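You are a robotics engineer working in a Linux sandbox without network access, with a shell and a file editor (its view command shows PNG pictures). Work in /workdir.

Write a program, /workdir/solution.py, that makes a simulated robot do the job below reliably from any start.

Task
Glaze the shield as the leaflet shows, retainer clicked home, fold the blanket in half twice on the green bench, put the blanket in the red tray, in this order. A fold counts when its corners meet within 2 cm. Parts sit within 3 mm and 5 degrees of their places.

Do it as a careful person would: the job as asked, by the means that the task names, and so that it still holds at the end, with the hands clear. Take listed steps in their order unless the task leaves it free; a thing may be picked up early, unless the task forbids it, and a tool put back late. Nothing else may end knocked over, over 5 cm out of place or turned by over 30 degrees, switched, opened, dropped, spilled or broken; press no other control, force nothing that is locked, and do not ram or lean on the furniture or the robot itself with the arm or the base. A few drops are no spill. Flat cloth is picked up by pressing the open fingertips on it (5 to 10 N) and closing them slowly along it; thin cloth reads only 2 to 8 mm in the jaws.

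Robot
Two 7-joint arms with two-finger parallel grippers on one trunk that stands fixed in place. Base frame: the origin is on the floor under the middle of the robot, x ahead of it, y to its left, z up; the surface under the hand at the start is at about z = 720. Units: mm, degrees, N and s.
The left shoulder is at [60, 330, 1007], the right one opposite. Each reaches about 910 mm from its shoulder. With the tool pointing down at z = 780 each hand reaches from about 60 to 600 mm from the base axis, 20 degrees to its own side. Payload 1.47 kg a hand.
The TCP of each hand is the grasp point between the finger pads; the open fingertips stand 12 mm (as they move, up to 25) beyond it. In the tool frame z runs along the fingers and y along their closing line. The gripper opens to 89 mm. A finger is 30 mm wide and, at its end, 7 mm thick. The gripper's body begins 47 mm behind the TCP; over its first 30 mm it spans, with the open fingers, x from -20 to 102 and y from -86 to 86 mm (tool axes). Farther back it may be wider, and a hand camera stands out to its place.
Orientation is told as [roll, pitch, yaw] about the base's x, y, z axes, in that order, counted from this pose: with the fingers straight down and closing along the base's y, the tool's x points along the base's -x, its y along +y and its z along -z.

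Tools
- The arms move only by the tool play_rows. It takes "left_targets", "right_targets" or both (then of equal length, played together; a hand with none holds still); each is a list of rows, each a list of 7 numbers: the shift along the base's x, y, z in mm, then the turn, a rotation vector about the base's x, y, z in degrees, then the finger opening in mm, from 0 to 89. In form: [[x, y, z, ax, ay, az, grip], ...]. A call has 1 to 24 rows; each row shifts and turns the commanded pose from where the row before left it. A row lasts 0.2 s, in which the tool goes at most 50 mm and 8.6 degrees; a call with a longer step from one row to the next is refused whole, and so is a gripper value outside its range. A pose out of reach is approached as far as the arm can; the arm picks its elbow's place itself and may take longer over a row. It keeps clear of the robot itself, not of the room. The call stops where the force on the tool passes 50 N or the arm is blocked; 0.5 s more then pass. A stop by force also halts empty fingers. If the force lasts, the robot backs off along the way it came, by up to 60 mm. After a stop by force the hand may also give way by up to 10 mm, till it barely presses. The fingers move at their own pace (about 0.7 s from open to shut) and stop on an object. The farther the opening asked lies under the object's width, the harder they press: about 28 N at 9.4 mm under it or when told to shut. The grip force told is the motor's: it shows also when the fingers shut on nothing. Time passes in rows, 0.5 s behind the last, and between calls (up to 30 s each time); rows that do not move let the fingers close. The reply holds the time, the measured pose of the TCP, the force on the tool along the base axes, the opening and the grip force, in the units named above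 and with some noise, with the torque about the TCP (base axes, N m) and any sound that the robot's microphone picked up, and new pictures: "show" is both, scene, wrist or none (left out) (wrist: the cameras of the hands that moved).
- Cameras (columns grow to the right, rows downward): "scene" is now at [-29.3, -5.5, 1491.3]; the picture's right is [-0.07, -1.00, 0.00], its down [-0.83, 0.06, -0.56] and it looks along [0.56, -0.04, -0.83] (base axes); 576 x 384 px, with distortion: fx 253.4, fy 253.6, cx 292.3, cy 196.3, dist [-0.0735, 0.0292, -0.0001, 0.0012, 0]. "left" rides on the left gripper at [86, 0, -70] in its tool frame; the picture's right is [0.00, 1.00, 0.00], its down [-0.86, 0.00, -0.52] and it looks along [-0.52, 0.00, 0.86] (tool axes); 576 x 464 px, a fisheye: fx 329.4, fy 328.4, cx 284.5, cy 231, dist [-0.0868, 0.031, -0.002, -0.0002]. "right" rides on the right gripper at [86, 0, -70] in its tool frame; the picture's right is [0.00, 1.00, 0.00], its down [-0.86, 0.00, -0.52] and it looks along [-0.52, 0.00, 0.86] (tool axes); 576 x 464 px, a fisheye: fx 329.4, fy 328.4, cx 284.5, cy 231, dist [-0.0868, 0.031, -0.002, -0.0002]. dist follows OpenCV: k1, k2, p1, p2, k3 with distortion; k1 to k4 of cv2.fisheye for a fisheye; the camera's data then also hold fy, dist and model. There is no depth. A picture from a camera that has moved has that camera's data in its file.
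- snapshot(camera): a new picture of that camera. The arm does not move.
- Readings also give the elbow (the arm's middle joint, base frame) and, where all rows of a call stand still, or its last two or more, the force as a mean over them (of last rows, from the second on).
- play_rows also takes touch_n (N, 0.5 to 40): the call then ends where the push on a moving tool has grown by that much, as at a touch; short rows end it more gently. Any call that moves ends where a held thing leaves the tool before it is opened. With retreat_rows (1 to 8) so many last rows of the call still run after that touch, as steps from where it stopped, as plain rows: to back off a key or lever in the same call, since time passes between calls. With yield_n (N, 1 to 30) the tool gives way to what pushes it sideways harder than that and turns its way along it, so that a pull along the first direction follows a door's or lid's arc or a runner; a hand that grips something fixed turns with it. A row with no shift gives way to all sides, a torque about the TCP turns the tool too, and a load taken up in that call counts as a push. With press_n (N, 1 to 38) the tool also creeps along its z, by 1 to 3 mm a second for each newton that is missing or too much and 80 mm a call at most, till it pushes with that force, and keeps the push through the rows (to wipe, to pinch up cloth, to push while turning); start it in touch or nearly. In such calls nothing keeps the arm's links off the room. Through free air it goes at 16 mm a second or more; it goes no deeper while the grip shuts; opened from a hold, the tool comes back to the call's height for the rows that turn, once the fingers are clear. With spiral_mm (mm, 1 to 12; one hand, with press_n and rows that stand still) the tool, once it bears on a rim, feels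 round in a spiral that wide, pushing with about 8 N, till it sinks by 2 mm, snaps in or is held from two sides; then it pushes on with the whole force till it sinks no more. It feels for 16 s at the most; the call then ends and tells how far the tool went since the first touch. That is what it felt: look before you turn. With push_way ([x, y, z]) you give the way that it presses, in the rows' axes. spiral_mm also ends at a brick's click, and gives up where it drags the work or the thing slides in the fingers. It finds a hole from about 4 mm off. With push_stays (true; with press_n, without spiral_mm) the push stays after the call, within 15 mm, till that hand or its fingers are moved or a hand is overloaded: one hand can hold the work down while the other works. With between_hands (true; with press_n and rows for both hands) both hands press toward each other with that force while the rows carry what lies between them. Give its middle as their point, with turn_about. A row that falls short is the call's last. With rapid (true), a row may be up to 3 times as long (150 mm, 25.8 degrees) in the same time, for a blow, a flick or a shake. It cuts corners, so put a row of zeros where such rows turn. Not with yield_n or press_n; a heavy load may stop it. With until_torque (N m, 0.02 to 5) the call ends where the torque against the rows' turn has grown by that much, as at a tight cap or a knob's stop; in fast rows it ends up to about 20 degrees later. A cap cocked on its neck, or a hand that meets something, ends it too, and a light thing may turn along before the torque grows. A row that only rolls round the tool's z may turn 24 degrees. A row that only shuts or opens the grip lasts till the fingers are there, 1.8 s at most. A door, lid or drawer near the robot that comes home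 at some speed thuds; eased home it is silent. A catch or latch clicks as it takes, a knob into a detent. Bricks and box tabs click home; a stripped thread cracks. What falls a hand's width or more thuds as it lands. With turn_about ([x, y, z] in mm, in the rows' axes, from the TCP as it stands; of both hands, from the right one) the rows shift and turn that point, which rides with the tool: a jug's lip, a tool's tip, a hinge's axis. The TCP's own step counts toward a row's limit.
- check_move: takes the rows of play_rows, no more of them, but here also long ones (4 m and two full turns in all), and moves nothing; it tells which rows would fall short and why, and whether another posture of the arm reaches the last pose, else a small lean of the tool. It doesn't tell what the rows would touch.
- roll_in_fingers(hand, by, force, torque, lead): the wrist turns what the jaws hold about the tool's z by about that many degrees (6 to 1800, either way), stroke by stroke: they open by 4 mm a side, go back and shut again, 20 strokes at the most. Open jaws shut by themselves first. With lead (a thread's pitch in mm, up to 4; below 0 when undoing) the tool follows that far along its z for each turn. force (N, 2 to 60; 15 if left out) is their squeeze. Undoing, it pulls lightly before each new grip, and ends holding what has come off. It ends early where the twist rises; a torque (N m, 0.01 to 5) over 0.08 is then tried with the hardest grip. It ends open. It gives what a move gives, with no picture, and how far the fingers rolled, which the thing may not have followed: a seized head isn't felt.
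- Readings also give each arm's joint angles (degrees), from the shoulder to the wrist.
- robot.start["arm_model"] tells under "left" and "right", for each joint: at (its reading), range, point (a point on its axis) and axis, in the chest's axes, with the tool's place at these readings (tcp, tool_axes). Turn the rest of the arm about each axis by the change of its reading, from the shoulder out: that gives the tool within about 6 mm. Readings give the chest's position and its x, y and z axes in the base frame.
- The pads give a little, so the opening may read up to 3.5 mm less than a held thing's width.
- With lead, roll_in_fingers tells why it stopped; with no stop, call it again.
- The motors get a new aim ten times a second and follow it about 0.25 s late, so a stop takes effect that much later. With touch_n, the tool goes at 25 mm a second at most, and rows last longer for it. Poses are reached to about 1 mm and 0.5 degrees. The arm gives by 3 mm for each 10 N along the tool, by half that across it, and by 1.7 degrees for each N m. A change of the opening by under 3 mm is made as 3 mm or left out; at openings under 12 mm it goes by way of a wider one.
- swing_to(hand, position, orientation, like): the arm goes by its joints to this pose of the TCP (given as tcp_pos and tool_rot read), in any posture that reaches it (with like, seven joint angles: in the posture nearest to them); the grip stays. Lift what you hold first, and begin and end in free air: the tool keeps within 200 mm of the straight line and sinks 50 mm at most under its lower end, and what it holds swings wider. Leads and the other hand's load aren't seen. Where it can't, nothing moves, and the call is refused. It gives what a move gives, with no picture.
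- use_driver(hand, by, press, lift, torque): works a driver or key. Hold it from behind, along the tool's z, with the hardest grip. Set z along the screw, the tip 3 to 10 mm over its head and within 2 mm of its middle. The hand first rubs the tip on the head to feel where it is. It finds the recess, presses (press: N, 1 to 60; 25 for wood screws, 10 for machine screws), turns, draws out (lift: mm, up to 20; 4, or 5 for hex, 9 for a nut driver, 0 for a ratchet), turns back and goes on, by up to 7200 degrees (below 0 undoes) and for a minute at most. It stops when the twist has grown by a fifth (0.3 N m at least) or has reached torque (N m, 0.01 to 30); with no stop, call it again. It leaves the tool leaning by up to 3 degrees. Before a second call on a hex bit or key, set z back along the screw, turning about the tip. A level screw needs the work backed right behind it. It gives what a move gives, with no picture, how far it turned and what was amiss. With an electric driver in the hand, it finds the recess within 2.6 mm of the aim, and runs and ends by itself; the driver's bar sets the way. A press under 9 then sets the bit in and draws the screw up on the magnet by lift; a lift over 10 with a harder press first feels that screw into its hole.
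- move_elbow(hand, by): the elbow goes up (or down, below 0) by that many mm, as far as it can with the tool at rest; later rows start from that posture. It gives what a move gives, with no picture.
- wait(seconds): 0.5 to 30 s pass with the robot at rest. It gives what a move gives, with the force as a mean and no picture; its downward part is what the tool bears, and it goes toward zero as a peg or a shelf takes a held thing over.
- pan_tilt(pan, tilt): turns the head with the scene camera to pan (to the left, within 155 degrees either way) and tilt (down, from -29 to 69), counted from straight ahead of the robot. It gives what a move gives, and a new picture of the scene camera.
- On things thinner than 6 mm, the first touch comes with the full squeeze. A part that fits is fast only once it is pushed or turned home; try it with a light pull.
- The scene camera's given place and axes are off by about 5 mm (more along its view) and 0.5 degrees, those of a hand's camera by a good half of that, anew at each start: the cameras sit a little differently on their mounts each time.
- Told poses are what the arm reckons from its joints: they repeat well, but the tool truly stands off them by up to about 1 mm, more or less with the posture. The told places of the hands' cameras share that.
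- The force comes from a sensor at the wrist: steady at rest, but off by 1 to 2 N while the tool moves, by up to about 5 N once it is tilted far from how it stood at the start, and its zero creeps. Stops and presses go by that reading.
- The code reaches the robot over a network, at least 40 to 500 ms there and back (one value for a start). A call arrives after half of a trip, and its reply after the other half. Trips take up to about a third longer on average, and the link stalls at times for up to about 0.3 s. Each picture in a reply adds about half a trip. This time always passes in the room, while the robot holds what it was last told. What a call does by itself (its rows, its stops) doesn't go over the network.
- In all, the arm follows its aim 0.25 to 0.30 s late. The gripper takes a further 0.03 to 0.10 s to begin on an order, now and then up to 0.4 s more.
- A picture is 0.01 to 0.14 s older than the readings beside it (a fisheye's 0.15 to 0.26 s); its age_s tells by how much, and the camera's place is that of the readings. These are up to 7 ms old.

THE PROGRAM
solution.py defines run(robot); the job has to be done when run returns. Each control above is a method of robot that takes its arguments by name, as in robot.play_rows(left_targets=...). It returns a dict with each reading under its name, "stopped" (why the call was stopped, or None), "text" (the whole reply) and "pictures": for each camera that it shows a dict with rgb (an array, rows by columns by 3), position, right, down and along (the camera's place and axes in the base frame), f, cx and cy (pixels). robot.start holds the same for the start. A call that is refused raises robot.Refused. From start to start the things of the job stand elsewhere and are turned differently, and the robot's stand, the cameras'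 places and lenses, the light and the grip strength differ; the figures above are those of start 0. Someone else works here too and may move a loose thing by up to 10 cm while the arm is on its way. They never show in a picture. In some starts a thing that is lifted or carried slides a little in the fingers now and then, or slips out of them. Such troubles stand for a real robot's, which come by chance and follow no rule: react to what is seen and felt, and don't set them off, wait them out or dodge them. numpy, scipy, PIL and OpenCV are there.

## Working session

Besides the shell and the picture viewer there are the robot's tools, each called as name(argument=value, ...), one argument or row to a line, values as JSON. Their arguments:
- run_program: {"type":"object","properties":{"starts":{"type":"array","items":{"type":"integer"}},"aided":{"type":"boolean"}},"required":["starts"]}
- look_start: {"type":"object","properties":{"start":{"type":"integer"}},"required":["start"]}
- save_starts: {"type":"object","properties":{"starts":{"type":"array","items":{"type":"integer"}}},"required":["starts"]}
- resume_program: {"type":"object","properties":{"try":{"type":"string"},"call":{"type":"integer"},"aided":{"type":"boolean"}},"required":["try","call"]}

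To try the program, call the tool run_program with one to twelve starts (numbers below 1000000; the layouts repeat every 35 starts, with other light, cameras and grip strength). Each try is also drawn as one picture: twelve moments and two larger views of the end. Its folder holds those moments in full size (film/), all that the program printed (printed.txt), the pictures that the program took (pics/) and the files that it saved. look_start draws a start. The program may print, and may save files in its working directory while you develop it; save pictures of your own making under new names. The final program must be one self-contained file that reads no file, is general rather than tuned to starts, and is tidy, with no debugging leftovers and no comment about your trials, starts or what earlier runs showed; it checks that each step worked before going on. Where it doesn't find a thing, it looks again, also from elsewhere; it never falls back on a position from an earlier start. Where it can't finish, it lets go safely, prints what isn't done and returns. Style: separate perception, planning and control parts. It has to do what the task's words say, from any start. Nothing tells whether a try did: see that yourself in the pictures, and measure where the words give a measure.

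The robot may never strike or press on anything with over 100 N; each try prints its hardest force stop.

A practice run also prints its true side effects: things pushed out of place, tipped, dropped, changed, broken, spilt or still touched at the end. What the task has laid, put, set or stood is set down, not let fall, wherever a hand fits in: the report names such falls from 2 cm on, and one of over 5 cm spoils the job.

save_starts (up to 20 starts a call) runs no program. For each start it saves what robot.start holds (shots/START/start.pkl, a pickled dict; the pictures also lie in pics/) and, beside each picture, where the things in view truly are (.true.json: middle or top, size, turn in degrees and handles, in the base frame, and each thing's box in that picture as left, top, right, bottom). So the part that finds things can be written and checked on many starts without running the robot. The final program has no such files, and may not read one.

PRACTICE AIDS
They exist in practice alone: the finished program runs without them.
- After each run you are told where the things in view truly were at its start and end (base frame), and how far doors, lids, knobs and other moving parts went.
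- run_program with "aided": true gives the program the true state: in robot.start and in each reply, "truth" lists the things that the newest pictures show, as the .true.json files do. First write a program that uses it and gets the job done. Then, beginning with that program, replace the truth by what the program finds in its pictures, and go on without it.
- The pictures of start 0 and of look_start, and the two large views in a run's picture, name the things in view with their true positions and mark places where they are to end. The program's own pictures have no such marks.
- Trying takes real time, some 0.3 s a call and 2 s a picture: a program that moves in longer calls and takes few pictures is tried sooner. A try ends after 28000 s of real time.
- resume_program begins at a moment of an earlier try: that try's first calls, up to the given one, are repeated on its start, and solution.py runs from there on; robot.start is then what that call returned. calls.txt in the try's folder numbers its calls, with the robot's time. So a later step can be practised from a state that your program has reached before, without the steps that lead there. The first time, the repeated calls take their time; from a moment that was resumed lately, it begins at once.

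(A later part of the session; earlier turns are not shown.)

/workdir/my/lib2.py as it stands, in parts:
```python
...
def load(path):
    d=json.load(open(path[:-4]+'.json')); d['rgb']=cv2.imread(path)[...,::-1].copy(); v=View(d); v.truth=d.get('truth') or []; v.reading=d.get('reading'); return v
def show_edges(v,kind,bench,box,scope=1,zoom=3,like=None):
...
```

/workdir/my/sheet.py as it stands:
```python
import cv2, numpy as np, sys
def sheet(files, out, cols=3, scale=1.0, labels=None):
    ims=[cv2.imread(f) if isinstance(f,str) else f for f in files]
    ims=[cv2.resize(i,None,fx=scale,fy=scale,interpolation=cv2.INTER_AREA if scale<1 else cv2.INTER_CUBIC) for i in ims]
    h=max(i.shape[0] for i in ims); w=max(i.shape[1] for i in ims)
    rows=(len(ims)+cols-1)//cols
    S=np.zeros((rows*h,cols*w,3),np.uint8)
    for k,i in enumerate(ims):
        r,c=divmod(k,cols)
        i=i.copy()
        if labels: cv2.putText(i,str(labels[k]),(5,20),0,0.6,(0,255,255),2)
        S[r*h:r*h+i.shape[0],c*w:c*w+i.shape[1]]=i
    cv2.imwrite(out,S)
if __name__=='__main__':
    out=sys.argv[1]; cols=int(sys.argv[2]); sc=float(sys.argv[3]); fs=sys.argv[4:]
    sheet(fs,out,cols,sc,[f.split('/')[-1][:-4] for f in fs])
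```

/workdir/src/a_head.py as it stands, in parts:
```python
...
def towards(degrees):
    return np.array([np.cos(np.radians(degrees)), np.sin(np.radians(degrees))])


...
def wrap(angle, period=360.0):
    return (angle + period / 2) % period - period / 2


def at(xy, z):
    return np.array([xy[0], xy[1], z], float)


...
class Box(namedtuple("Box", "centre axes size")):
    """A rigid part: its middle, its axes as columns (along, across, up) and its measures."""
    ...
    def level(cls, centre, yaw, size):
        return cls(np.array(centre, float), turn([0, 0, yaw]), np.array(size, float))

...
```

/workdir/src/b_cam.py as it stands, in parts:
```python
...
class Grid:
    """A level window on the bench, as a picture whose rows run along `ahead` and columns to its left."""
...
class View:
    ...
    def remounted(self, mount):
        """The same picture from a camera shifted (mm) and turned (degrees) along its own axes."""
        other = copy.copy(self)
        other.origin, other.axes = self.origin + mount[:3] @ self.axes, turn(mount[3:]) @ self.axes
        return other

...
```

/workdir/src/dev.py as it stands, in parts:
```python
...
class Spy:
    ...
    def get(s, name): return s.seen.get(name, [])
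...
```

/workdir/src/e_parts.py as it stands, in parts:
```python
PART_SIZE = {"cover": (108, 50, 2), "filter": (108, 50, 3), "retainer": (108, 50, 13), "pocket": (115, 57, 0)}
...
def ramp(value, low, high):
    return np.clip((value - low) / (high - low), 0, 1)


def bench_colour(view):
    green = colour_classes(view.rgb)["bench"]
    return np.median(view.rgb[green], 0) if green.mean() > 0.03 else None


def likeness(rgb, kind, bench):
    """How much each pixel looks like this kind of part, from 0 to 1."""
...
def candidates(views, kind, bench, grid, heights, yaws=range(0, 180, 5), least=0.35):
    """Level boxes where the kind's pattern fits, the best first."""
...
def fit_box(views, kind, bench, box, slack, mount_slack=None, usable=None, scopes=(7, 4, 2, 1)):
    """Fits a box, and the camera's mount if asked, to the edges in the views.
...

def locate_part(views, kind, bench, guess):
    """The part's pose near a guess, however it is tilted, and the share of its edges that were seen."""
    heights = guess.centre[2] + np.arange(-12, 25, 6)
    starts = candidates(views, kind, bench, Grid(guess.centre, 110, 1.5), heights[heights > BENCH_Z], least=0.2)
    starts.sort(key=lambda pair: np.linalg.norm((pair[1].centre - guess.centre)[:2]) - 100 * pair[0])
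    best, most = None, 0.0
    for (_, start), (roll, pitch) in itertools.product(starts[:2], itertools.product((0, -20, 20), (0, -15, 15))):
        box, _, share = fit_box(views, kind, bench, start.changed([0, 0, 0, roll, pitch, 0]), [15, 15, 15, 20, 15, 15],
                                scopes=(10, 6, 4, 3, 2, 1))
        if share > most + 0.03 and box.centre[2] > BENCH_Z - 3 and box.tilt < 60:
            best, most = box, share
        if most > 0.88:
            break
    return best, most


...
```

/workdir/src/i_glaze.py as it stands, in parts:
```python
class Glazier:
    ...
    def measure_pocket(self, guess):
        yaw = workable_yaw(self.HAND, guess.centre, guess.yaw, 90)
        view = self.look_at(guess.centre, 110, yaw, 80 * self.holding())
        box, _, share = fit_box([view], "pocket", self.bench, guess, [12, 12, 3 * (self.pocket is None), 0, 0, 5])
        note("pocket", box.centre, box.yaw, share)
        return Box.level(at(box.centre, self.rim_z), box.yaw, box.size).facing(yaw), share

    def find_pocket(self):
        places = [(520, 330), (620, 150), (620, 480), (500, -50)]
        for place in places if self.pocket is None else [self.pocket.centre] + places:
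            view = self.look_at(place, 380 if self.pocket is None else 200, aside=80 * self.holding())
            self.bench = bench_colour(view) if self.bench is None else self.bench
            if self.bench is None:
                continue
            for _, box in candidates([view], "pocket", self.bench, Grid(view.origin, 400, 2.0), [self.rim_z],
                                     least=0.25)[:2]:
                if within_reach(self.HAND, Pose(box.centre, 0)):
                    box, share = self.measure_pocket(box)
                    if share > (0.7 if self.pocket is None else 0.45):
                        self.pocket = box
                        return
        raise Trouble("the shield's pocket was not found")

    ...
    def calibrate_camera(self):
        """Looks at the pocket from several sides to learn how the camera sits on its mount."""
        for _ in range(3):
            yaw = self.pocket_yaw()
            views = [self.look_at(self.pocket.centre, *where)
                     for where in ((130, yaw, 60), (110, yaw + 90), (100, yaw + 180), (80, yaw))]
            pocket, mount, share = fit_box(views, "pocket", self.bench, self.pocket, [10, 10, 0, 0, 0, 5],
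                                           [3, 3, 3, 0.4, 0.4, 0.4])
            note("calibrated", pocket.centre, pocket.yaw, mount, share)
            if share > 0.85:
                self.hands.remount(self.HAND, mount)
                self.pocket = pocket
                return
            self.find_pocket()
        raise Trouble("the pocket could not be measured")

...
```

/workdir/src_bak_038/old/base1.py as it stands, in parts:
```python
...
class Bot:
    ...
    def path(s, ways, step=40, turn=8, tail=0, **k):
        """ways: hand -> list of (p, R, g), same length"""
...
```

```bash
cd /workdir && cat > my/p85.py <<'E'
exec(open('/workdir/my/lib2.py').read())
d='runs/039_start85/v/'
v0=load(d+'003_left.png'); v=load(d+'004_left.png'); bench=bench_colour(v0)
c=candidates([v0],'pocket',bench,Grid(v0.origin,400,2.0),[744],least=0.25)
print([(round(float(s),2),b.centre,b.yaw) for s,b in c])
g=c[0][1]
c2=candidates([v],'pocket',bench,Grid(g.centre,110,1.0),[744],yaws=np.arange(g.yaw-8,g.yaw+8.1,2),least=0.2)
print([(round(float(s),2),b.centre,b.yaw) for s,b in c2])
for b in (g,c2[0][1]):
    box,_,sh=fit_box([v],'pocket',bench,b,[12,12,3,0,0,5]); print(box.centre,box.yaw,sh)
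    box,_,sh=fit_box([v],'pocket',bench,b,[12,12,6,0,0,5],scopes=(12,7,4,2,1)); print(box.centre,box.yaw,sh)
cv2.imwrite('my/t.png',show_edges(v,'pocket',bench,g,7,2))
E
python3 my/p85.py
```

```text
[(0.51, array([662.5, 320. , 744. ]), 89.99999999999999), (0.39, array([770.5, 488. , 744. ]), 80.0), (0.36, array([774.5, 150. , 744. ]), 105.00000000000001), (0.35, array([788.5, 556. , 744. ]), 75.0), (0.32, array([824.5, -14. , 744. ]), 109.99999999999999), (0.31, array([336.5, 240. , 744. ]), 19.999999999999996), (0.31, array([736.5, 460. , 744. ]), 0.0), (0.29, array([400.5, 112. , 744. ]), 29.999999999999996), (0.29, array([752.5, 308. , 744. ]), 89.99999999999999), (0.28, array([712.5, 308. , 744. ]), 89.99999999999999), (0.27, array([638.5,   0. , 744. ]), 109.99999999999999), (0.25, array([738.5, 178. , 744. ]), 5.0), (0.25, array([390.5,  74. , 744. ]), 119.99999999999999)]
[(0.54, array([657.5, 308. , 744. ]), 89.99999999999999), (0.27, array([706.5, 295. , 744. ]), 89.99999999999999), (0.22, array([608.5, 430. , 744. ]), 89.99999999999999), (0.21, array([722.5, 430. , 744. ]), 89.99999999999999)]
[658.03 320.01 743.68] 89.74403471283092 0.4
[657.97 308.33 743.75] 89.79435100619308 1.0
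[657.98 308.33 743.74] 89.7760872503911 1.0
[657.98 308.32 743.77] 89.79524560216144 1.0
```

View /workdir/my/t.png

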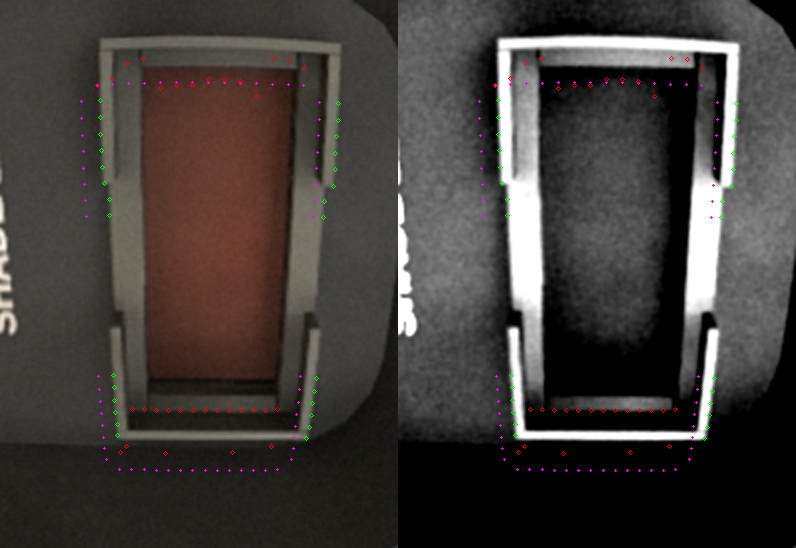

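```bash
cd /workdir && cp -r src src_bak_040 && python3 - <<'E'
import re
p='src/e_parts.py'; s=open(p).read()
s=s.replace('''def locate_part(views, kind, bench, guess):''','''def locate_pocket(view, bench, guess, rise=0.0):
    """The pocket near a guess, its height known to within `rise`, and the share of its edges that were seen."""
    starts = candidates([view], "pocket", bench, Grid(guess.centre, 110, 1.5), [guess.centre[2]],
                        guess.yaw + np.arange(-10, 11, 2.5), least=0.3)
    starts = [guess] + [box for _, box in starts[:1] if np.linalg.norm(box.centre - guess.centre) < 30]
    return max((fit_box([view], "pocket", bench, start, [12, 12, rise, 0, 0, 5])[::2] for start in starts),
               key=lambda fit: fit[1])


def locate_part(views, kind, bench, guess):''')
open(p,'w').write(s)
E
cat > my/pk.py <<'E'
exec(open('/workdir/my/lib2.py').read())
import time
rng=np.random.default_rng(1)
res=[]
for d in sorted(glob.glob('runs/03[89]_start*'))[::2]:
    L=open(d+'/log.txt').read()
    if 'calibrated' not in L: continue
    fs=sorted(glob.glob(d+'/v/*_left.png'))[:6]
    V=[load(f) for f in fs]; bench=bench_colour(V[0])
    S=[float(x) for x in L.split('\n')[0][3:-1].split()]
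    for t in range(4):
        m=np.r_[rng.normal(0,3.5,3),rng.normal(0,0.35,3)]
        W=[v.remounted(m) for v in V]
        c=candidates([W[0]],'pocket',bench,Grid(W[0].origin,400,2.0),[744],least=0.25)
        t0=time.time(); box,sh=locate_pocket(W[1],bench,c[0][1],3); t1=time.time()-t0
        box=Box.level(at(box.centre,744),box.yaw,box.size)
        out=[]
        for sc in ((7,4,2,1),(16,12,7,4,2,1)):
            p,mo,s2=fit_box(W[2:6],'pocket',bench,box,[10,10,0,0,0,5],[3,3,3,.4,.4,.4],scopes=sc)
            out.append((round(s2,2),(p.centre[:2]-S).round(1)))
        print(d[-7:],m[:3].round(),'%.2f'%sh,(box.centre[:2]-S).round(),out,mo.round(1),'%.1f'%t1)
E
python3 my/pk.py
```

```text
Traceback (most recent call last):
  File "/workdir/my/pk.py", line 10, in <module>
    S=[float(x) for x in L.split('\n')[0][3:-1].split()]
       ~~~~~^^^
ValueError: could not convert string to float: 'IANT'
```

```bash
cd /workdir && sed -i "s/S=\[float(x) for x in L.split('\\\\n')\[0\]\[3:-1\].split()\]/S=[float(x) for x in [l for l in L.split('\\\\n') if l.startswith('S [')][0][3:-1].split()]/" my/pk.py && python3 my/pk.py
```

```text
start71 [1. 3. 1.] 1.00 [-96.  -0.] [(1.0, array([-98.1,   1. ])), (1.0, array([-98.1,   1. ]))] [ 0.9 -0.7  0.8  0.6 -0.3  0.1] 0.2
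start71 [-2.  2.  1.] 1.00 [-94.   0.] [(1.0, array([-98.1,   1. ])), (1.0, array([-98.1,   1. ]))] [ 3.9  0.   0.7  0.1 -0.   0. ] 0.1
start71 [-3. -1. -2.] 1.00 [-93.  -3.] [(0.65, array([-93.3,  -3.8])), (1.0, array([-98.1,   1. ]))] [4.6 2.4 3.6 0.1 0.  0.3] 0.2
start71 [-3. -1.  0.] 1.00 [-92.  -3.] [(0.65, array([-93.3,  -3.7])), (1.0, array([-98.1,   1. ]))] [ 4.8  3.   2.   0.3 -0.4 -0.1] 0.2
start73 [-9. -7. -1.] 1.00 [-88.  -4.] [(0.6, array([-92.4,  -6.1])), (1.0, array([-99. ,   0.7]))] [ 9.4  3.8  1.2  0.5 -0.3  0. ] 0.2
start73 [ 7. -4. -1.] 1.00 [-105.   -0.] [(1.0, array([-99.1,   0.7])), (1.0, array([-99.1,   0.7]))] [-7.2  0.7  2.  -0.3 -0.3 -0.2] 0.2
start73 [-2. -6.  1.] 1.00 [-98.  -2.] [(1.0, array([-99.1,   0.6])), (1.0, array([-99.1,   0.6]))] [ 1.8  2.7 -0.   0.3  0.3  0.3] 0.2
start73 [-0. -3. -0.] 1.00 [-98.  -1.] [(1.0, array([-99.1,   0.6])), (1.0, array([-99.1,   0.6]))] [ 0.3  0.3  0.9  0.3 -0.2  0.2] 0.2
start75 [2. 3. 1.] 1.00 [-97.   4.] [(0.98, array([-96.4,   0.8])), (0.98, array([-96.4,   0.8]))] [-1.6 -3.9 -2.6  0.3 -0.2  0.3] 0.1
start75 [ 3. -4.  3.] 1.00 [-100.   -0.] [(0.97, array([-96.4,   0.8])), (0.97, array([-96.4,   0.8]))] [-2.7  2.8 -4.7  0.1  0.4  0.1] 0.1
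start75 [ 0.  1. -3.] 1.00 [-96.  -0.] [(0.97, array([-96.4,   0.8])), (0.97, array([-96.4,   0.8]))] [ 0.2 -1.6  1.9  0.4 -0.1  0.3] 0.1
start75 [ 1.  3. -6.] 1.00 [-96.   1.] [(0.96, array([-96.4,   0.8])), (0.96, array([-96.4,   0.8]))] [-0.3 -3.6  4.2 -0.  -0.4  0.2] 0.2
start77 [-3.  3.  1.] 1.00 [-94.   4.] [(0.65, array([-92.5,   5.6])), (1.0, array([-98.1,   0.1]))] [ 4.9 -4.3  1.5 -0.5  0.1  0.5] 0.2
start77 [-0. -2.  3.] 1.00 [-97.   0.] [(1.0, array([-98.1,   0.1])), (1.0, array([-98.1,   0.1]))] [ 2.5  0.  -0.2 -0.2  0.5  0.4] 0.2
start77 [ 3.  2. -2.] 1.00 [-98.   1.] [(1.0, array([-98.1,   0.1])), (1.0, array([-98.1,   0.1]))] [-0.8 -3.8  4.7 -0.2 -0.2 -0.1] 0.2
start77 [ 3.  1. -0.] 1.00 [-98.   1.] [(1.0, array([-98.1,   0.1])), (1.0, array([-98.1,   0.1]))] [-0.8 -2.5  2.8 -0.  -0.3  0.6] 0.2
start79 [-0.  0. -5.] 1.00 [-99.  -1.] [(1.0, array([-99.6,   1.8])), (1.0, array([-99.6,   1.8]))] [-1.   0.6  4.1 -0.1 -0.3 -0.4] 0.2
start79 [-0.  2.  4.] 1.00 [-100.    6.] [(1.0, array([-99.6,   1.8])), (1.0, array([-99.6,   1.8]))] [-1.  -1.9 -5.  -0.  -0.2  0.3] 0.1
start79 [ 6. -0. -2.] 1.00 [-105.    0.] [(1.0, array([-99.6,   1.8])), (1.0, array([-99.6,   1.8]))] [-7.5  0.9  1.6 -0.  -0.4 -0.4] 0.2
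start79 [ 0.  0. -3.] 1.00 [-100.    1.] [(1.0, array([-99.6,   1.8])), (1.0, array([-99.6,   1.8]))] [-1.5  0.5  1.7 -0.1 -0.1 -0.3] 0.1
start81 [ 5. -5. -9.] 1.00 [-101.   -4.] [(1.0, array([-99.3,   1.2])), (1.0, array([-99.3,   1.2]))] [-5.3  3.6  4.9 -0.  -0.9  0. ] 0.2
start81 [-4.  2. -3.] 1.00 [-95.   4.] [(1.0, array([-99.3,   1.3])), (1.0, array([-99.3,   1.3]))] [ 3.9 -3.2 -0.9  0.2 -0.1 -0.3] 0.2
start81 [-1.  1. -1.] 1.00 [-98.   4.] [(1.0, array([-99.3,   1.3])), (1.0, array([-99.3,   1.3]))] [ 1.  -2.4 -3.3  0.4 -0.   0.1] 0.2
start81 [ 0. -4. -4.] 1.00 [-99.  -0.] [(1.0, array([-99.3,   1.2])), (1.0, array([-99.3,   1.2]))] [-0.3  2.3 -0.1 -0.4 -0.1 -0.2] 0.2
start72 [ 2. -1. -1.] 1.00 [-103.   -3.] [(1.0, array([-100.5,   -0.7])), (1.0, array([-100.5,   -0.7]))] [-1.6 -0.2  5.3 -0.1  0.3  0.4] 0.1
start72 [ 3. -2. -4.] 1.00 [-105.   -6.] [(1.0, array([-100.5,   -0.7])), (1.0, array([-100.5,   -0.7]))] [-2.9  0.9  8.1  0.2  0.4 -0.4] 0.2
start72 [-4.  1. -7.] 0.25 [  55. -175.] [(0.05, array([  54.4, -175.4])), (0.05, array([  54.5, -175.1]))] [ 0.   1.1 -1.2  0.1 -0.1  0.1] 0.1
start72 [-2.  1.  2.] 1.00 [-97.   0.] [(1.0, array([-100.5,   -0.7])), (1.0, array([-100.5,   -0.7]))] [ 2.5 -2.4  2.1 -0.2 -0.3  0. ] 0.2
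start74 [-2. -0. -0.] 1.00 [-96.   2.] [(1.0, array([-100. ,   -0.7])), (1.0, array([-100. ,   -0.7]))] [ 4.8  0.8 -7.5  0.2  0.2  0.2] 0.1
start74 [-6.  3. -2.] 1.00 [-91.   3.] [(1.0, array([-99.9,  -0.6])), (1.0, array([-99.9,  -0.6]))] [ 8.5 -2.2 -5.8  0.5 -0.  -0. ] 0.2
start74 [ 2.  1. -3.] 1.00 [-99.   3.] [(1.0, array([-100. ,   -0.7])), (1.0, array([-100. ,   -0.7]))] [ 1.1 -0.7 -4.4 -0.6 -0.   0.6] 0.2
start74 [-3.  0. -5.] 1.00 [-96.  -0.] [(1.0, array([-100. ,   -0.7])), (1.0, array([-100. ,   -0.7]))] [ 5.3  0.1 -2.4  0.1  0.3 -0. ] 0.1
start76 [ 3. -9.  0.] 1.00 [-102.   -9.] [(1.0, array([-99.3,  -0.6])), (1.0, array([-99.3,  -0.6]))] [-4.   6.3  1.6  0.9 -0.4 -0.3] 0.1
start76 [ 2. -4.  6.] 1.00 [-103.    2.] [(1.0, array([-99.3,  -0.6])), (1.0, array([-99.3,  -0.6]))] [-2.6  0.3 -4.5 -0.3  0.3 -0.4] 0.1
start76 [-2. -0. -4.] 1.00 [-98.  -1.] [(1.0, array([-99.3,  -0.6])), (1.0, array([-99.3,  -0.6]))] [ 1.5 -3.4  6.1 -0.2  0.3 -0.2] 0.1
start76 [ 2. -2. -1.] 1.00 [-102.   -3.] [(1.0, array([-99.3,  -0.6])), (1.0, array([-99.3,  -0.6]))] [-2.5 -1.   2.5  0.6  0.   0.1] 0.1
start80 [-2. -1. -1.] 1.00 [-99.   1.] [(1.0, array([-100.7,   -0.4])), (1.0, array([-100.7,   -0.4]))] [ 1.4 -0.5 -2.3 -0.2 -0.1 -0. ] 0.2
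start80 [-1. -0. -2.] 1.00 [-101.    1.] [(1.0, array([-100.7,   -0.4])), (1.0, array([-100.7,   -0.4]))] [ 1.  -0.6 -1.1  0.   0.3  0.1] 0.2
start80 [-4. -3.  1.] 1.00 [-97.   1.] [(1.0, array([-100.8,   -0.4])), (1.0, array([-100.8,   -0.4]))] [ 4.   1.  -4.6 -0.1  0.   0.8] 0.4
start80 [ 1.  1. -5.] 1.00 [-103.    1.] [(1.0, array([-100.7,   -0.4])), (1.0, array([-100.7,   -0.4]))] [-1.6 -2.3  1.4 -0.3  0.1  0.5] 0.2
start82 [ 0. -1.  1.] 1.00 [-102.   -3.] [(1.0, array([-100.4,    0.4])), (1.0, array([-100.4,    0.4]))] [-3.3  3.4 -2.2  0.5 -0.6  0.5] 0.2
start82 [-5.  2. -1.] 1.00 [-99.  -0.] [(1.0, array([-100.4,    0.4])), (1.0, array([-100.4,    0.4]))] [ 2.2  0.5 -0.4 -0.1  0.1  0.3] 0.2
start82 [ 1. -3.  2.] 1.00 [-105.   -3.] [(1.0, array([-100.4,    0.4])), (1.0, array([-100.4,    0.4]))] [-4.   5.4 -4.   0.1  0.3  0.3] 0.2
start82 [ 2. -1. -3.] 1.00 [-107.   -3.] [(1.0, array([-100.4,    0.4])), (1.0, array([-100.4,    0.4]))] [-4.7  3.4  1.4 -0.2  0.6  0.6] 0.3
start84 [ 0. -5.  0.] 1.00 [-99. -10.] [(0.62, array([-97.6,  -8.1])), (1.0, array([-97.8,   1.2]))] [-1.5  4.9  8.9  0.5 -0.4  0.9] 0.2
start84 [-2.  1. -9.] 1.00 [-98.  -6.] [(0.47, array([-95. ,  -3.6])), (1.0, array([-97.8,   1.2]))] [ 0.5 -1.7 17.5 -0.5  0.1  0.8] 0.2
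start84 [ 3. -0. -6.] 0.53 [-99.   4.] [(1.0, array([-97.8,   1.2])), (1.0, array([-97.8,   1.2]))] [-4.5  0.3 15.1  0.3 -0.4  0.8] 0.3
start84 [-1.  2. -3.] 1.00 [-98.  -5.] [(1.0, array([-97.8,   1.2])), (1.0, array([-97.8,   1.2]))] [-0.6 -1.5 12.1  0.3 -0.2  0.9] 0.2
```

```bash
cd /workdir && python3 - <<'E'
p='src/e_parts.py'; s=open(p).read()
s=s.replace('''    return max((fit_box([view], "pocket", bench, start, [12, 12, rise, 0, 0, 5])[::2] for start in starts),
               key=lambda fit: fit[1])''','''    fits = [fit_box([view], "pocket", bench, start, [12, 12, rise, 0, 0, 5], scopes=(10, 7, 4, 2, 1))
            for start in starts]
    return max(fits, key=lambda fit: fit[2])[::2]''')
open(p,'w').write(s)
p='src/i_glaze.py'; s=open(p).read()
s=s.replace('''        box, _, share = fit_box([view], "pocket", self.bench, guess, [12, 12, 3 * (self.pocket is None), 0, 0, 5])
''','''        box, share = locate_pocket(view, self.bench, guess, 8.0 * (self.pocket is None))
''')
s=s.replace('''                                           [3, 3, 3, 0.4, 0.4, 0.4])''','''                                           [3, 3, 3, 0.4, 0.4, 0.4], scopes=(16, 12, 7, 4, 2, 1))''')
s=s.replace('''least=0.25)[:2]:''','''least=0.25)[:3]:''')
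open(p,'w').write(s)
E
sed -i 's/c\[0\]\[1\],3)/c[0][1],8)/' my/pk.py; python3 my/pk.py | awk '{print}' | grep -v " 1.00 " ; ls runs/039_start80/v/*.png | tail -16; python3 my/sheet.py my/t.png 4 0.7 $(ls runs/039_start80/v/*.png | tail -16 | head -12)
```

```text
start72 [-4.  1. -7.] 0.25 [  54. -175.] [(0.05, array([  53.5, -175.3])), (0.05, array([  53.5, -175.2]))] [ 0.   1.1 -1.2  0.1 -0.   0.1] 0.2
runs/039_start80/v/042_left.png
runs/039_start80/v/048_left.png
runs/039_start80/v/049_left.png
runs/039_start80/v/050_left.png
runs/039_start80/v/051_left.png
runs/039_start80/v/052_left.png
runs/039_start80/v/053_left.png
runs/039_start80/v/054_left.png
runs/039_start80/v/055_left.png
runs/039_start80/v/056_left.png
runs/039_start80/v/057_left.png
runs/039_start80/v/058_left.png
runs/039_start80/v/059_left.png
runs/039_start80/v/060_left.png
runs/039_start80/v/061_left.png
runs/039_start80/v/062_left.png
```

View /workdir/my/t.png

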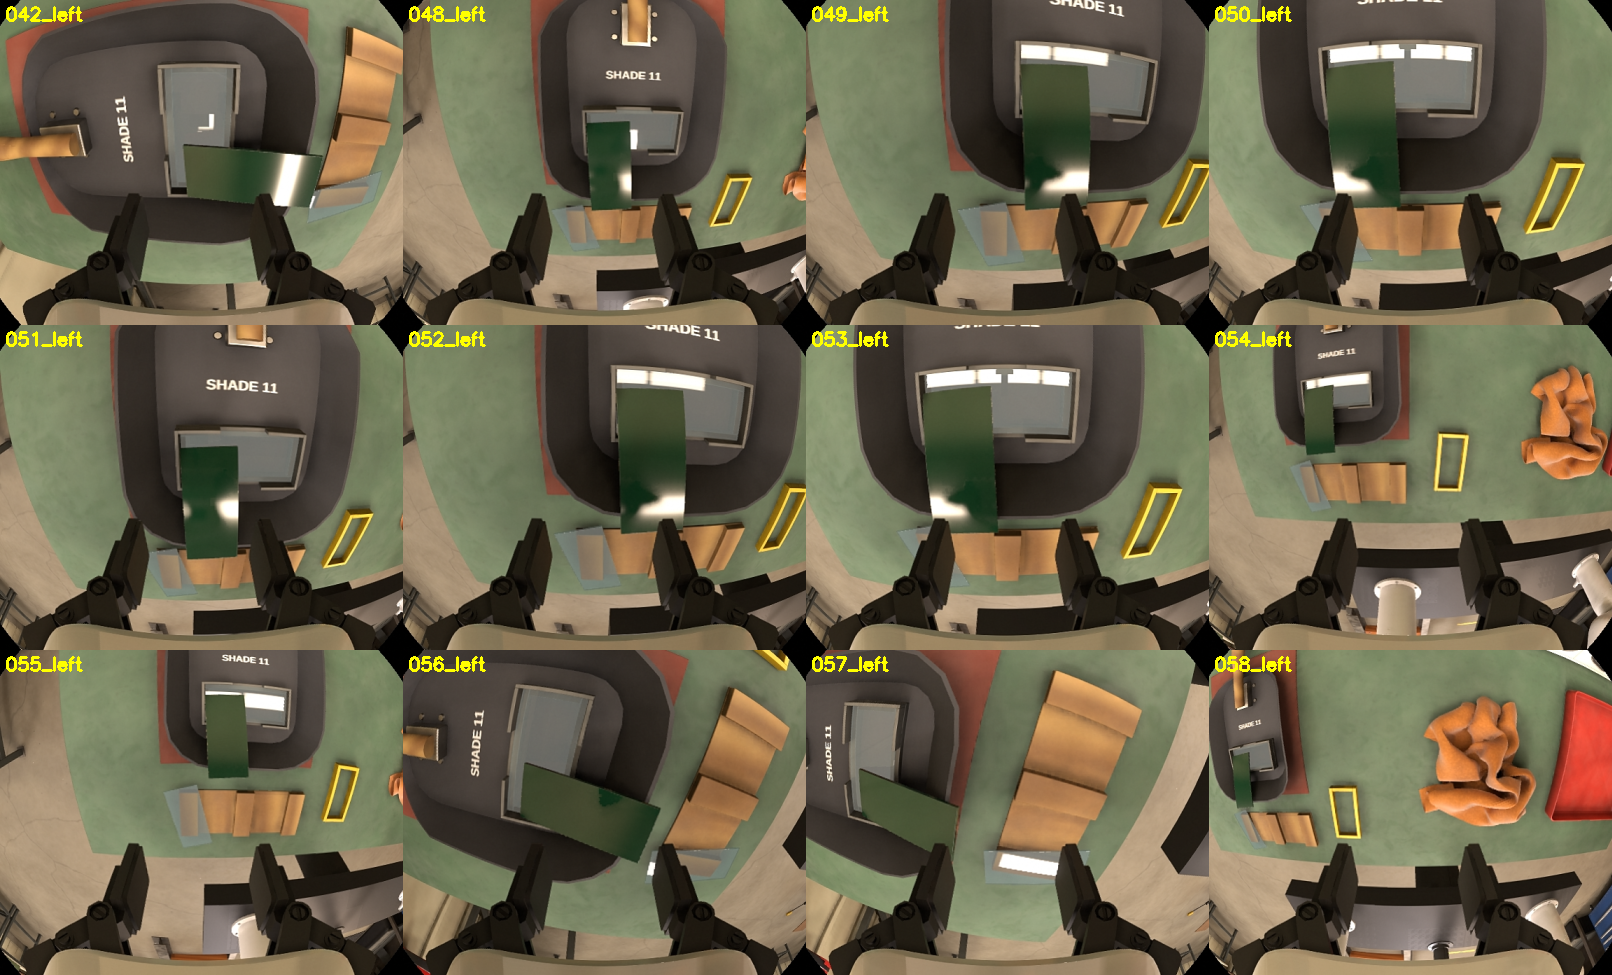

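```bash
cd /workdir && cat > my/mkset.py <<'E'
exec(open('/workdir/my/lib2.py').read())
import re,pickle
KIND={'cover lens':'cover','filter lens':'filter','lens retainer':'retainer'}
cases=[]
for d in sorted(glob.glob('runs/0[23][0-9]_start*')):
    if d[5:8]<'024' or not os.path.exists(d+'/log.txt'): continue
    L=open(d+'/log.txt').read()
    m=re.search(r'calibrated \[.*?\] \S+ \[(.*?)\]',L)
    if not m: continue
    mount=np.array([float(x) for x in m.group(1).split()])
    fe=re.search(r'fingers (\S+)',L); fe=float(fe.group(1)) if fe else 0
    fs=sorted(glob.glob(d+'/v/*_left.json'),key=lambda f:int(os.path.basename(f).split('_')[0]))
    J=[json.load(open(f)) for f in fs]
    first=fs[0][:-5]+'.png'
    for k in range(6,len(J)-1):
        a,b=J[k],J[k+1]
        if int(os.path.basename(fs[k+1]).split('_')[0])-int(os.path.basename(fs[k]).split('_')[0])!=1: continue
        pa,pb=np.array(a['reading']['left_tcp_pos']),np.array(b['reading']['left_tcp_pos'])
        if abs(np.linalg.norm(pa-pb)-70)>4 or pa[2]>880 or not a.get('truth'): continue
        yaw=a['reading']['left_tool_rot'][2]
        tgt=(pa+pb)[:2]/2-towards(yaw)*(86-0.4*(pa[2]-720+70))
        T=[t for t in a['truth'] if t['name'] in KIND]
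        if not T: continue
        t=min(T,key=lambda t:np.linalg.norm(np.array(t['centre'][:2])-tgt))
        if np.linalg.norm(np.array(t['centre'][:2])-tgt)>45: continue
        cases.append(dict(d=d,fs=[fs[k][:-5]+'.png',fs[k+1][:-5]+'.png'],first=first,mount=mount,fe=fe,kind=KIND[t['name']],c=np.array(t['centre']),yaw=t['yaw'],tilt=t['tilt'],guess=at(tgt,pa[2]-105),S=[float(x) for x in [l for l in L.split('\n') if l.startswith('S [')][0][3:-1].split()]))
pickle.dump(cases,open('my/cases.pkl','wb'))
from collections import Counter
print(Counter((c['kind'],abs(c['c'][2]-733)<1.5 and c['tilt']<2 or (c['kind']=='retainer' and c['c'][2]<727)) for c in cases))
E
python3 my/mkset.py
cat > my/evset.py <<'E'
exec(open('/workdir/my/lib2.py').read())
import pickle,time
cases=pickle.load(open('my/cases.pkl','rb'))
def views(c):
    V=[load(f).remounted(c['mount']) for f in c['fs']]
    for v in V: v.origin=v.origin+[0,0,c['fe']]
    return V
def easy(c): return abs(c['c'][2]-733)<1.5 and c['tilt']<2 or (c['kind']=='retainer' and c['c'][2]<727)
def bench_of(c): return bench_colour(load(c['first']))
if __name__=='__main__':
  kind=sys.argv[1]; n=0
  for i,c in enumerate(cases):
    if c['kind']!=kind: continue
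    if easy(c):
        n+=1
        if n%8: continue
    t0=time.time()
    b,sh=locate_part(views(c),kind,bench_of(c),Box.level(c['guess'],0,PART_SIZE[kind]))
    e=None if b is None else (b.centre-c['c'])
    bad=b is None or np.abs(e).max()>4.5 or abs(b.tilt-c['tilt'])>5 or sh<0.6
    print(i,c['d'][5:],c['fs'][0][-12:-9],(c['c']-[*c['S'],720]).round(),c['yaw'],c['tilt'],'|',None if b is None else (e.round(1),round(wrap(b.yaw-c['yaw'],180),1),round(b.tilt-c['tilt'])),'%.2f'%sh,'%.1fs'%(time.time()-t0),'BAD' if bad else '',flush=True)
E
time python3 my/evset.py filter > my/f_old.txt; cat my/f_old.txt | cut -c1-170
```

```text
Counter({('cover', True): 118, ('filter', True): 59, ('retainer', np.True_): 59, ('filter', False): 33, ('cover', False): 26, ('retainer', np.False_): 18})
32 026_start41 068 [-94.  20.  25.] -33.0 0 | (array([0.8, 0.2, 2.4]), -0.6, 1) 0.89 1.5s 
33 026_start41 080 [-267.  -15.   13.] 7.0 0 | (array([ 0.4, -0.6,  1.2]), 0.1, 0) 0.89 1.5s 
37 026_start41 146 [-108.   21.   27.] 115.0 0 | (array([ 0.1, -1.1,  0.5]), 0.0, 2) 0.87 3.6s 
38 026_start41 160 [-110.   18.   28.] 117.0 17 | (array([-0.1, -1.1,  0.4]), -0.1, 3) 0.92 1.4s 
39 026_start41 172 [-102.    0.   27.] 116.0 2 | (array([-0.3, -0.7,  0.9]), -0.1, 2) 0.94 1.4s 
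42 026_start41 221 [-106.   20.   27.] 158.0 0 | (array([-0.2,  0.2,  1.6]), -0.8, 0) 0.90 1.4s 
43 026_start41 234 [-106.    7.   25.] 171.0 16 | (array([ 0.5, -0.1,  2. ]), -0.3, 1) 0.93 1.4s 
53 026_start41 299 [-188.  -19.   30.] -160.0 21 | (array([-30.8, -19.6, -16.9]), 10.8, -4) 0.46 4.0s BAD
67 026_start44 045 [-220.    0.   32.] 3.0 20 | (array([-0.2,  0.6,  1.8]), -0.4, 1) 0.89 3.2s 
77 026_start45 030 [-264.   -8.   13.] 4.0 0 | (array([ 0.4, -0.3,  0.4]), 0.0, 1) 0.86 4.6s 
116 030_start64 048 [-115.   25.   25.] -57.0 9 | (array([ 1.1, -0.1,  0.5]), 0.4, 1) 0.86 5.0s 
117 030_start64 061 [-111.   19.   24.] -52.0 8 | (array([ 1.1, -0. ,  0.6]), 0.6, 1) 0.84 4.2s 
118 030_start64 073 [-261.  -21.   14.] -125.0 2 | (array([-0.5,  1.3,  2.4]), 0.2, -2) 0.95 1.3s 
119 030_start64 091 [-85.  28.  25.] 91.0 0 | (array([ 2.1, -0.6,  1.8]), 0.2, 1) 0.90 1.6s 
120 030_start64 105 [-278.   -9.   13.] -3.0 0 | (array([1. , 1.2, 1.4]), 0.0, 0) 0.90 1.2s 
151 030_start69 048 [-97.  26.  25.] -52.0 0 | (array([-0. ,  0.2,  0.6]), -0.4, 1) 0.91 1.6s 
160 038_start71 033 [-271.  -10.   13.] 0.0 0 | (array([ 0.6, -0.1,  1.6]), 0.2, 0) 0.96 1.3s 
165 038_start72 049 [-104.   24.   25.] -57.0 0 | (array([ 0.5, -0.7,  0. ]), -0.1, 2) 0.84 4.6s 
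182 038_start75 050 [-105.    1.   25.] -89.0 0 | (array([ 2.4, -0.6,  3.6]), 0.9, 2) 0.81 3.8s 
184 038_start75 078 [-100.   44.   25.] -1.0 0 | (array([1.8, 0.1, 4.2]), 0.1, 0) 0.93 1.6s 
186 038_start75 103 [-266.  -16.   13.] -3.0 0 | (array([2.1, 0. , 3.3]), 0.8, 3) 0.94 1.1s 
239 038_start82 033 [-265.   -5.   13.] 6.0 0 | (array([-0. , -0.3,  0.5]), -0.3, 1) 0.90 1.2s 
244 039_start72 048 [-232.  -40.   10.] -5.0 12 | (array([-2.5,  0.4,  1.6]), -0.1, 2) 0.82 4.1s 
245 039_start72 056 [-232.  -40.   10.] -5.0 12 | (array([-7. ,  0.5,  1.1]), -0.1, 5) 0.71 5.1s BAD
246 039_start72 064 [-232.  -40.   10.] -5.0 12 | (array([-3.1,  0.4,  1.7]), -0.2, 3) 0.81 4.2s 
247 039_start72 079 [-236.  -51.    4.] 1.0 0 | (array([-1.6,  0.2, -0.4]), -0.7, 2) 0.69 4.1s 
248 039_start72 087 [-238.  -49.    4.] 0.0 0 | (array([-2.4, -0.3, -1. ]), -0.1, 1) 0.79 4.3s 
249 039_start72 095 [-238.  -49.    4.] 0.0 0 | (array([0.5, 0.2, 1.6]), -0.0, 1) 0.80 4.7s 
250 039_start72 103 [-238.  -49.    4.] 0.0 0 | (array([-0.3, -0.2,  0.5]), -0.1, 0) 0.74 4.2s 
251 039_start72 113 [-238.  -49.    4.] 0.0 0 | (array([-0.8,  0.2,  5.9]), 1.1, 12) 0.54 4.2s BAD
252 039_start72 116 [-238.  -49.    4.] 0.0 0 | (array([-2. ,  0.1, -0.1]), 0.1, 0) 0.53 3.0s BAD
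253 039_start72 118 [-238.  -49.    4.] 0.0 0 | (array([-1.9, -0.8, -0.5]), -0.1, 4) 0.59 2.5s BAD
254 039_start72 121 [-238.  -49.    4.] 0.0 0 | (array([ 0.1, -0.4,  1.2]), 0.1, 1) 0.55 2.7s BAD
255 039_start72 124 [-238.  -49.    4.] 0.0 0 | (array([-7.7,  0.2,  7.4]), 1.1, 11) 0.46 2.4s BAD
256 039_start72 128 [-238.  -49.    4.] 0.0 0 | (array([-0.5, -0.9,  0.6]), 0.4, 2) 0.60 3.1s 
285 039_start80 049 [-140.   25.   34.] 3.0 18 | (array([-26.3,  -1.3,  -7.8]), 1.4, -11) 0.49 2.5s BAD
286 039_start80 050 [-140.   25.   34.] 3.0 18 | (array([-1.5,  0.3, -0.7]), 0.1, -1) 0.91 1.8s 
287 039_start80 052 [-140.   25.   34.] 3.0 18 | (array([-27.1,  -1.4,  -5.8]), 1.1, -8) 0.44 3.3s BAD
288 039_start80 059 [-140.   25.   34.] 3.0 18 | (array([-28.9,  16.8, -18.3]), 18.1, 13) 0.17 2.8s BAD
290 039_start81 033 [-268.   -3.   13.] -3.0 0 | (array([ 0.1, -0.2,  1.6]), -0.1, 0) 0.93 0.7s 
real	1m52.876s
user	1m49.395s
sys	0m3.248s
```

```bash
cd /workdir && cat > my/fcol.py <<'E'
exec(open('/workdir/my/evset.py').read().replace("__name__=='__main__'","0"))
def olive(rgb,bench):
    r, g, b = np.moveaxis((cv2.GaussianBlur(rgb, (0, 0), 0.7) + 2) / (bench + 2), -1, 0)
    return r,g,b
rows=[]
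for i in (53,285,288,251,67,37):
    c=cases[i]; V=views(c); bench=bench_of(c); v=V[0]
    r,g,b=olive(v.rgb,bench)
    ims=[v.rgb[...,::-1],likeness(v.rgb,'filter',bench)*255,ramp(g/r,0.8,1.3)*255,ramp(g/b,0.8,1.4)*255,ramp(g,0,1.2)*255]
    rows.append(np.hstack([cv2.resize((x if x.ndim==3 else np.dstack([x]*3)).astype(np.uint8),None,fx=.55,fy=.55) for x in ims]))
cv2.imwrite('my/t.png',np.vstack(rows))
E
python3 my/fcol.py
```

```text
(no output)
```

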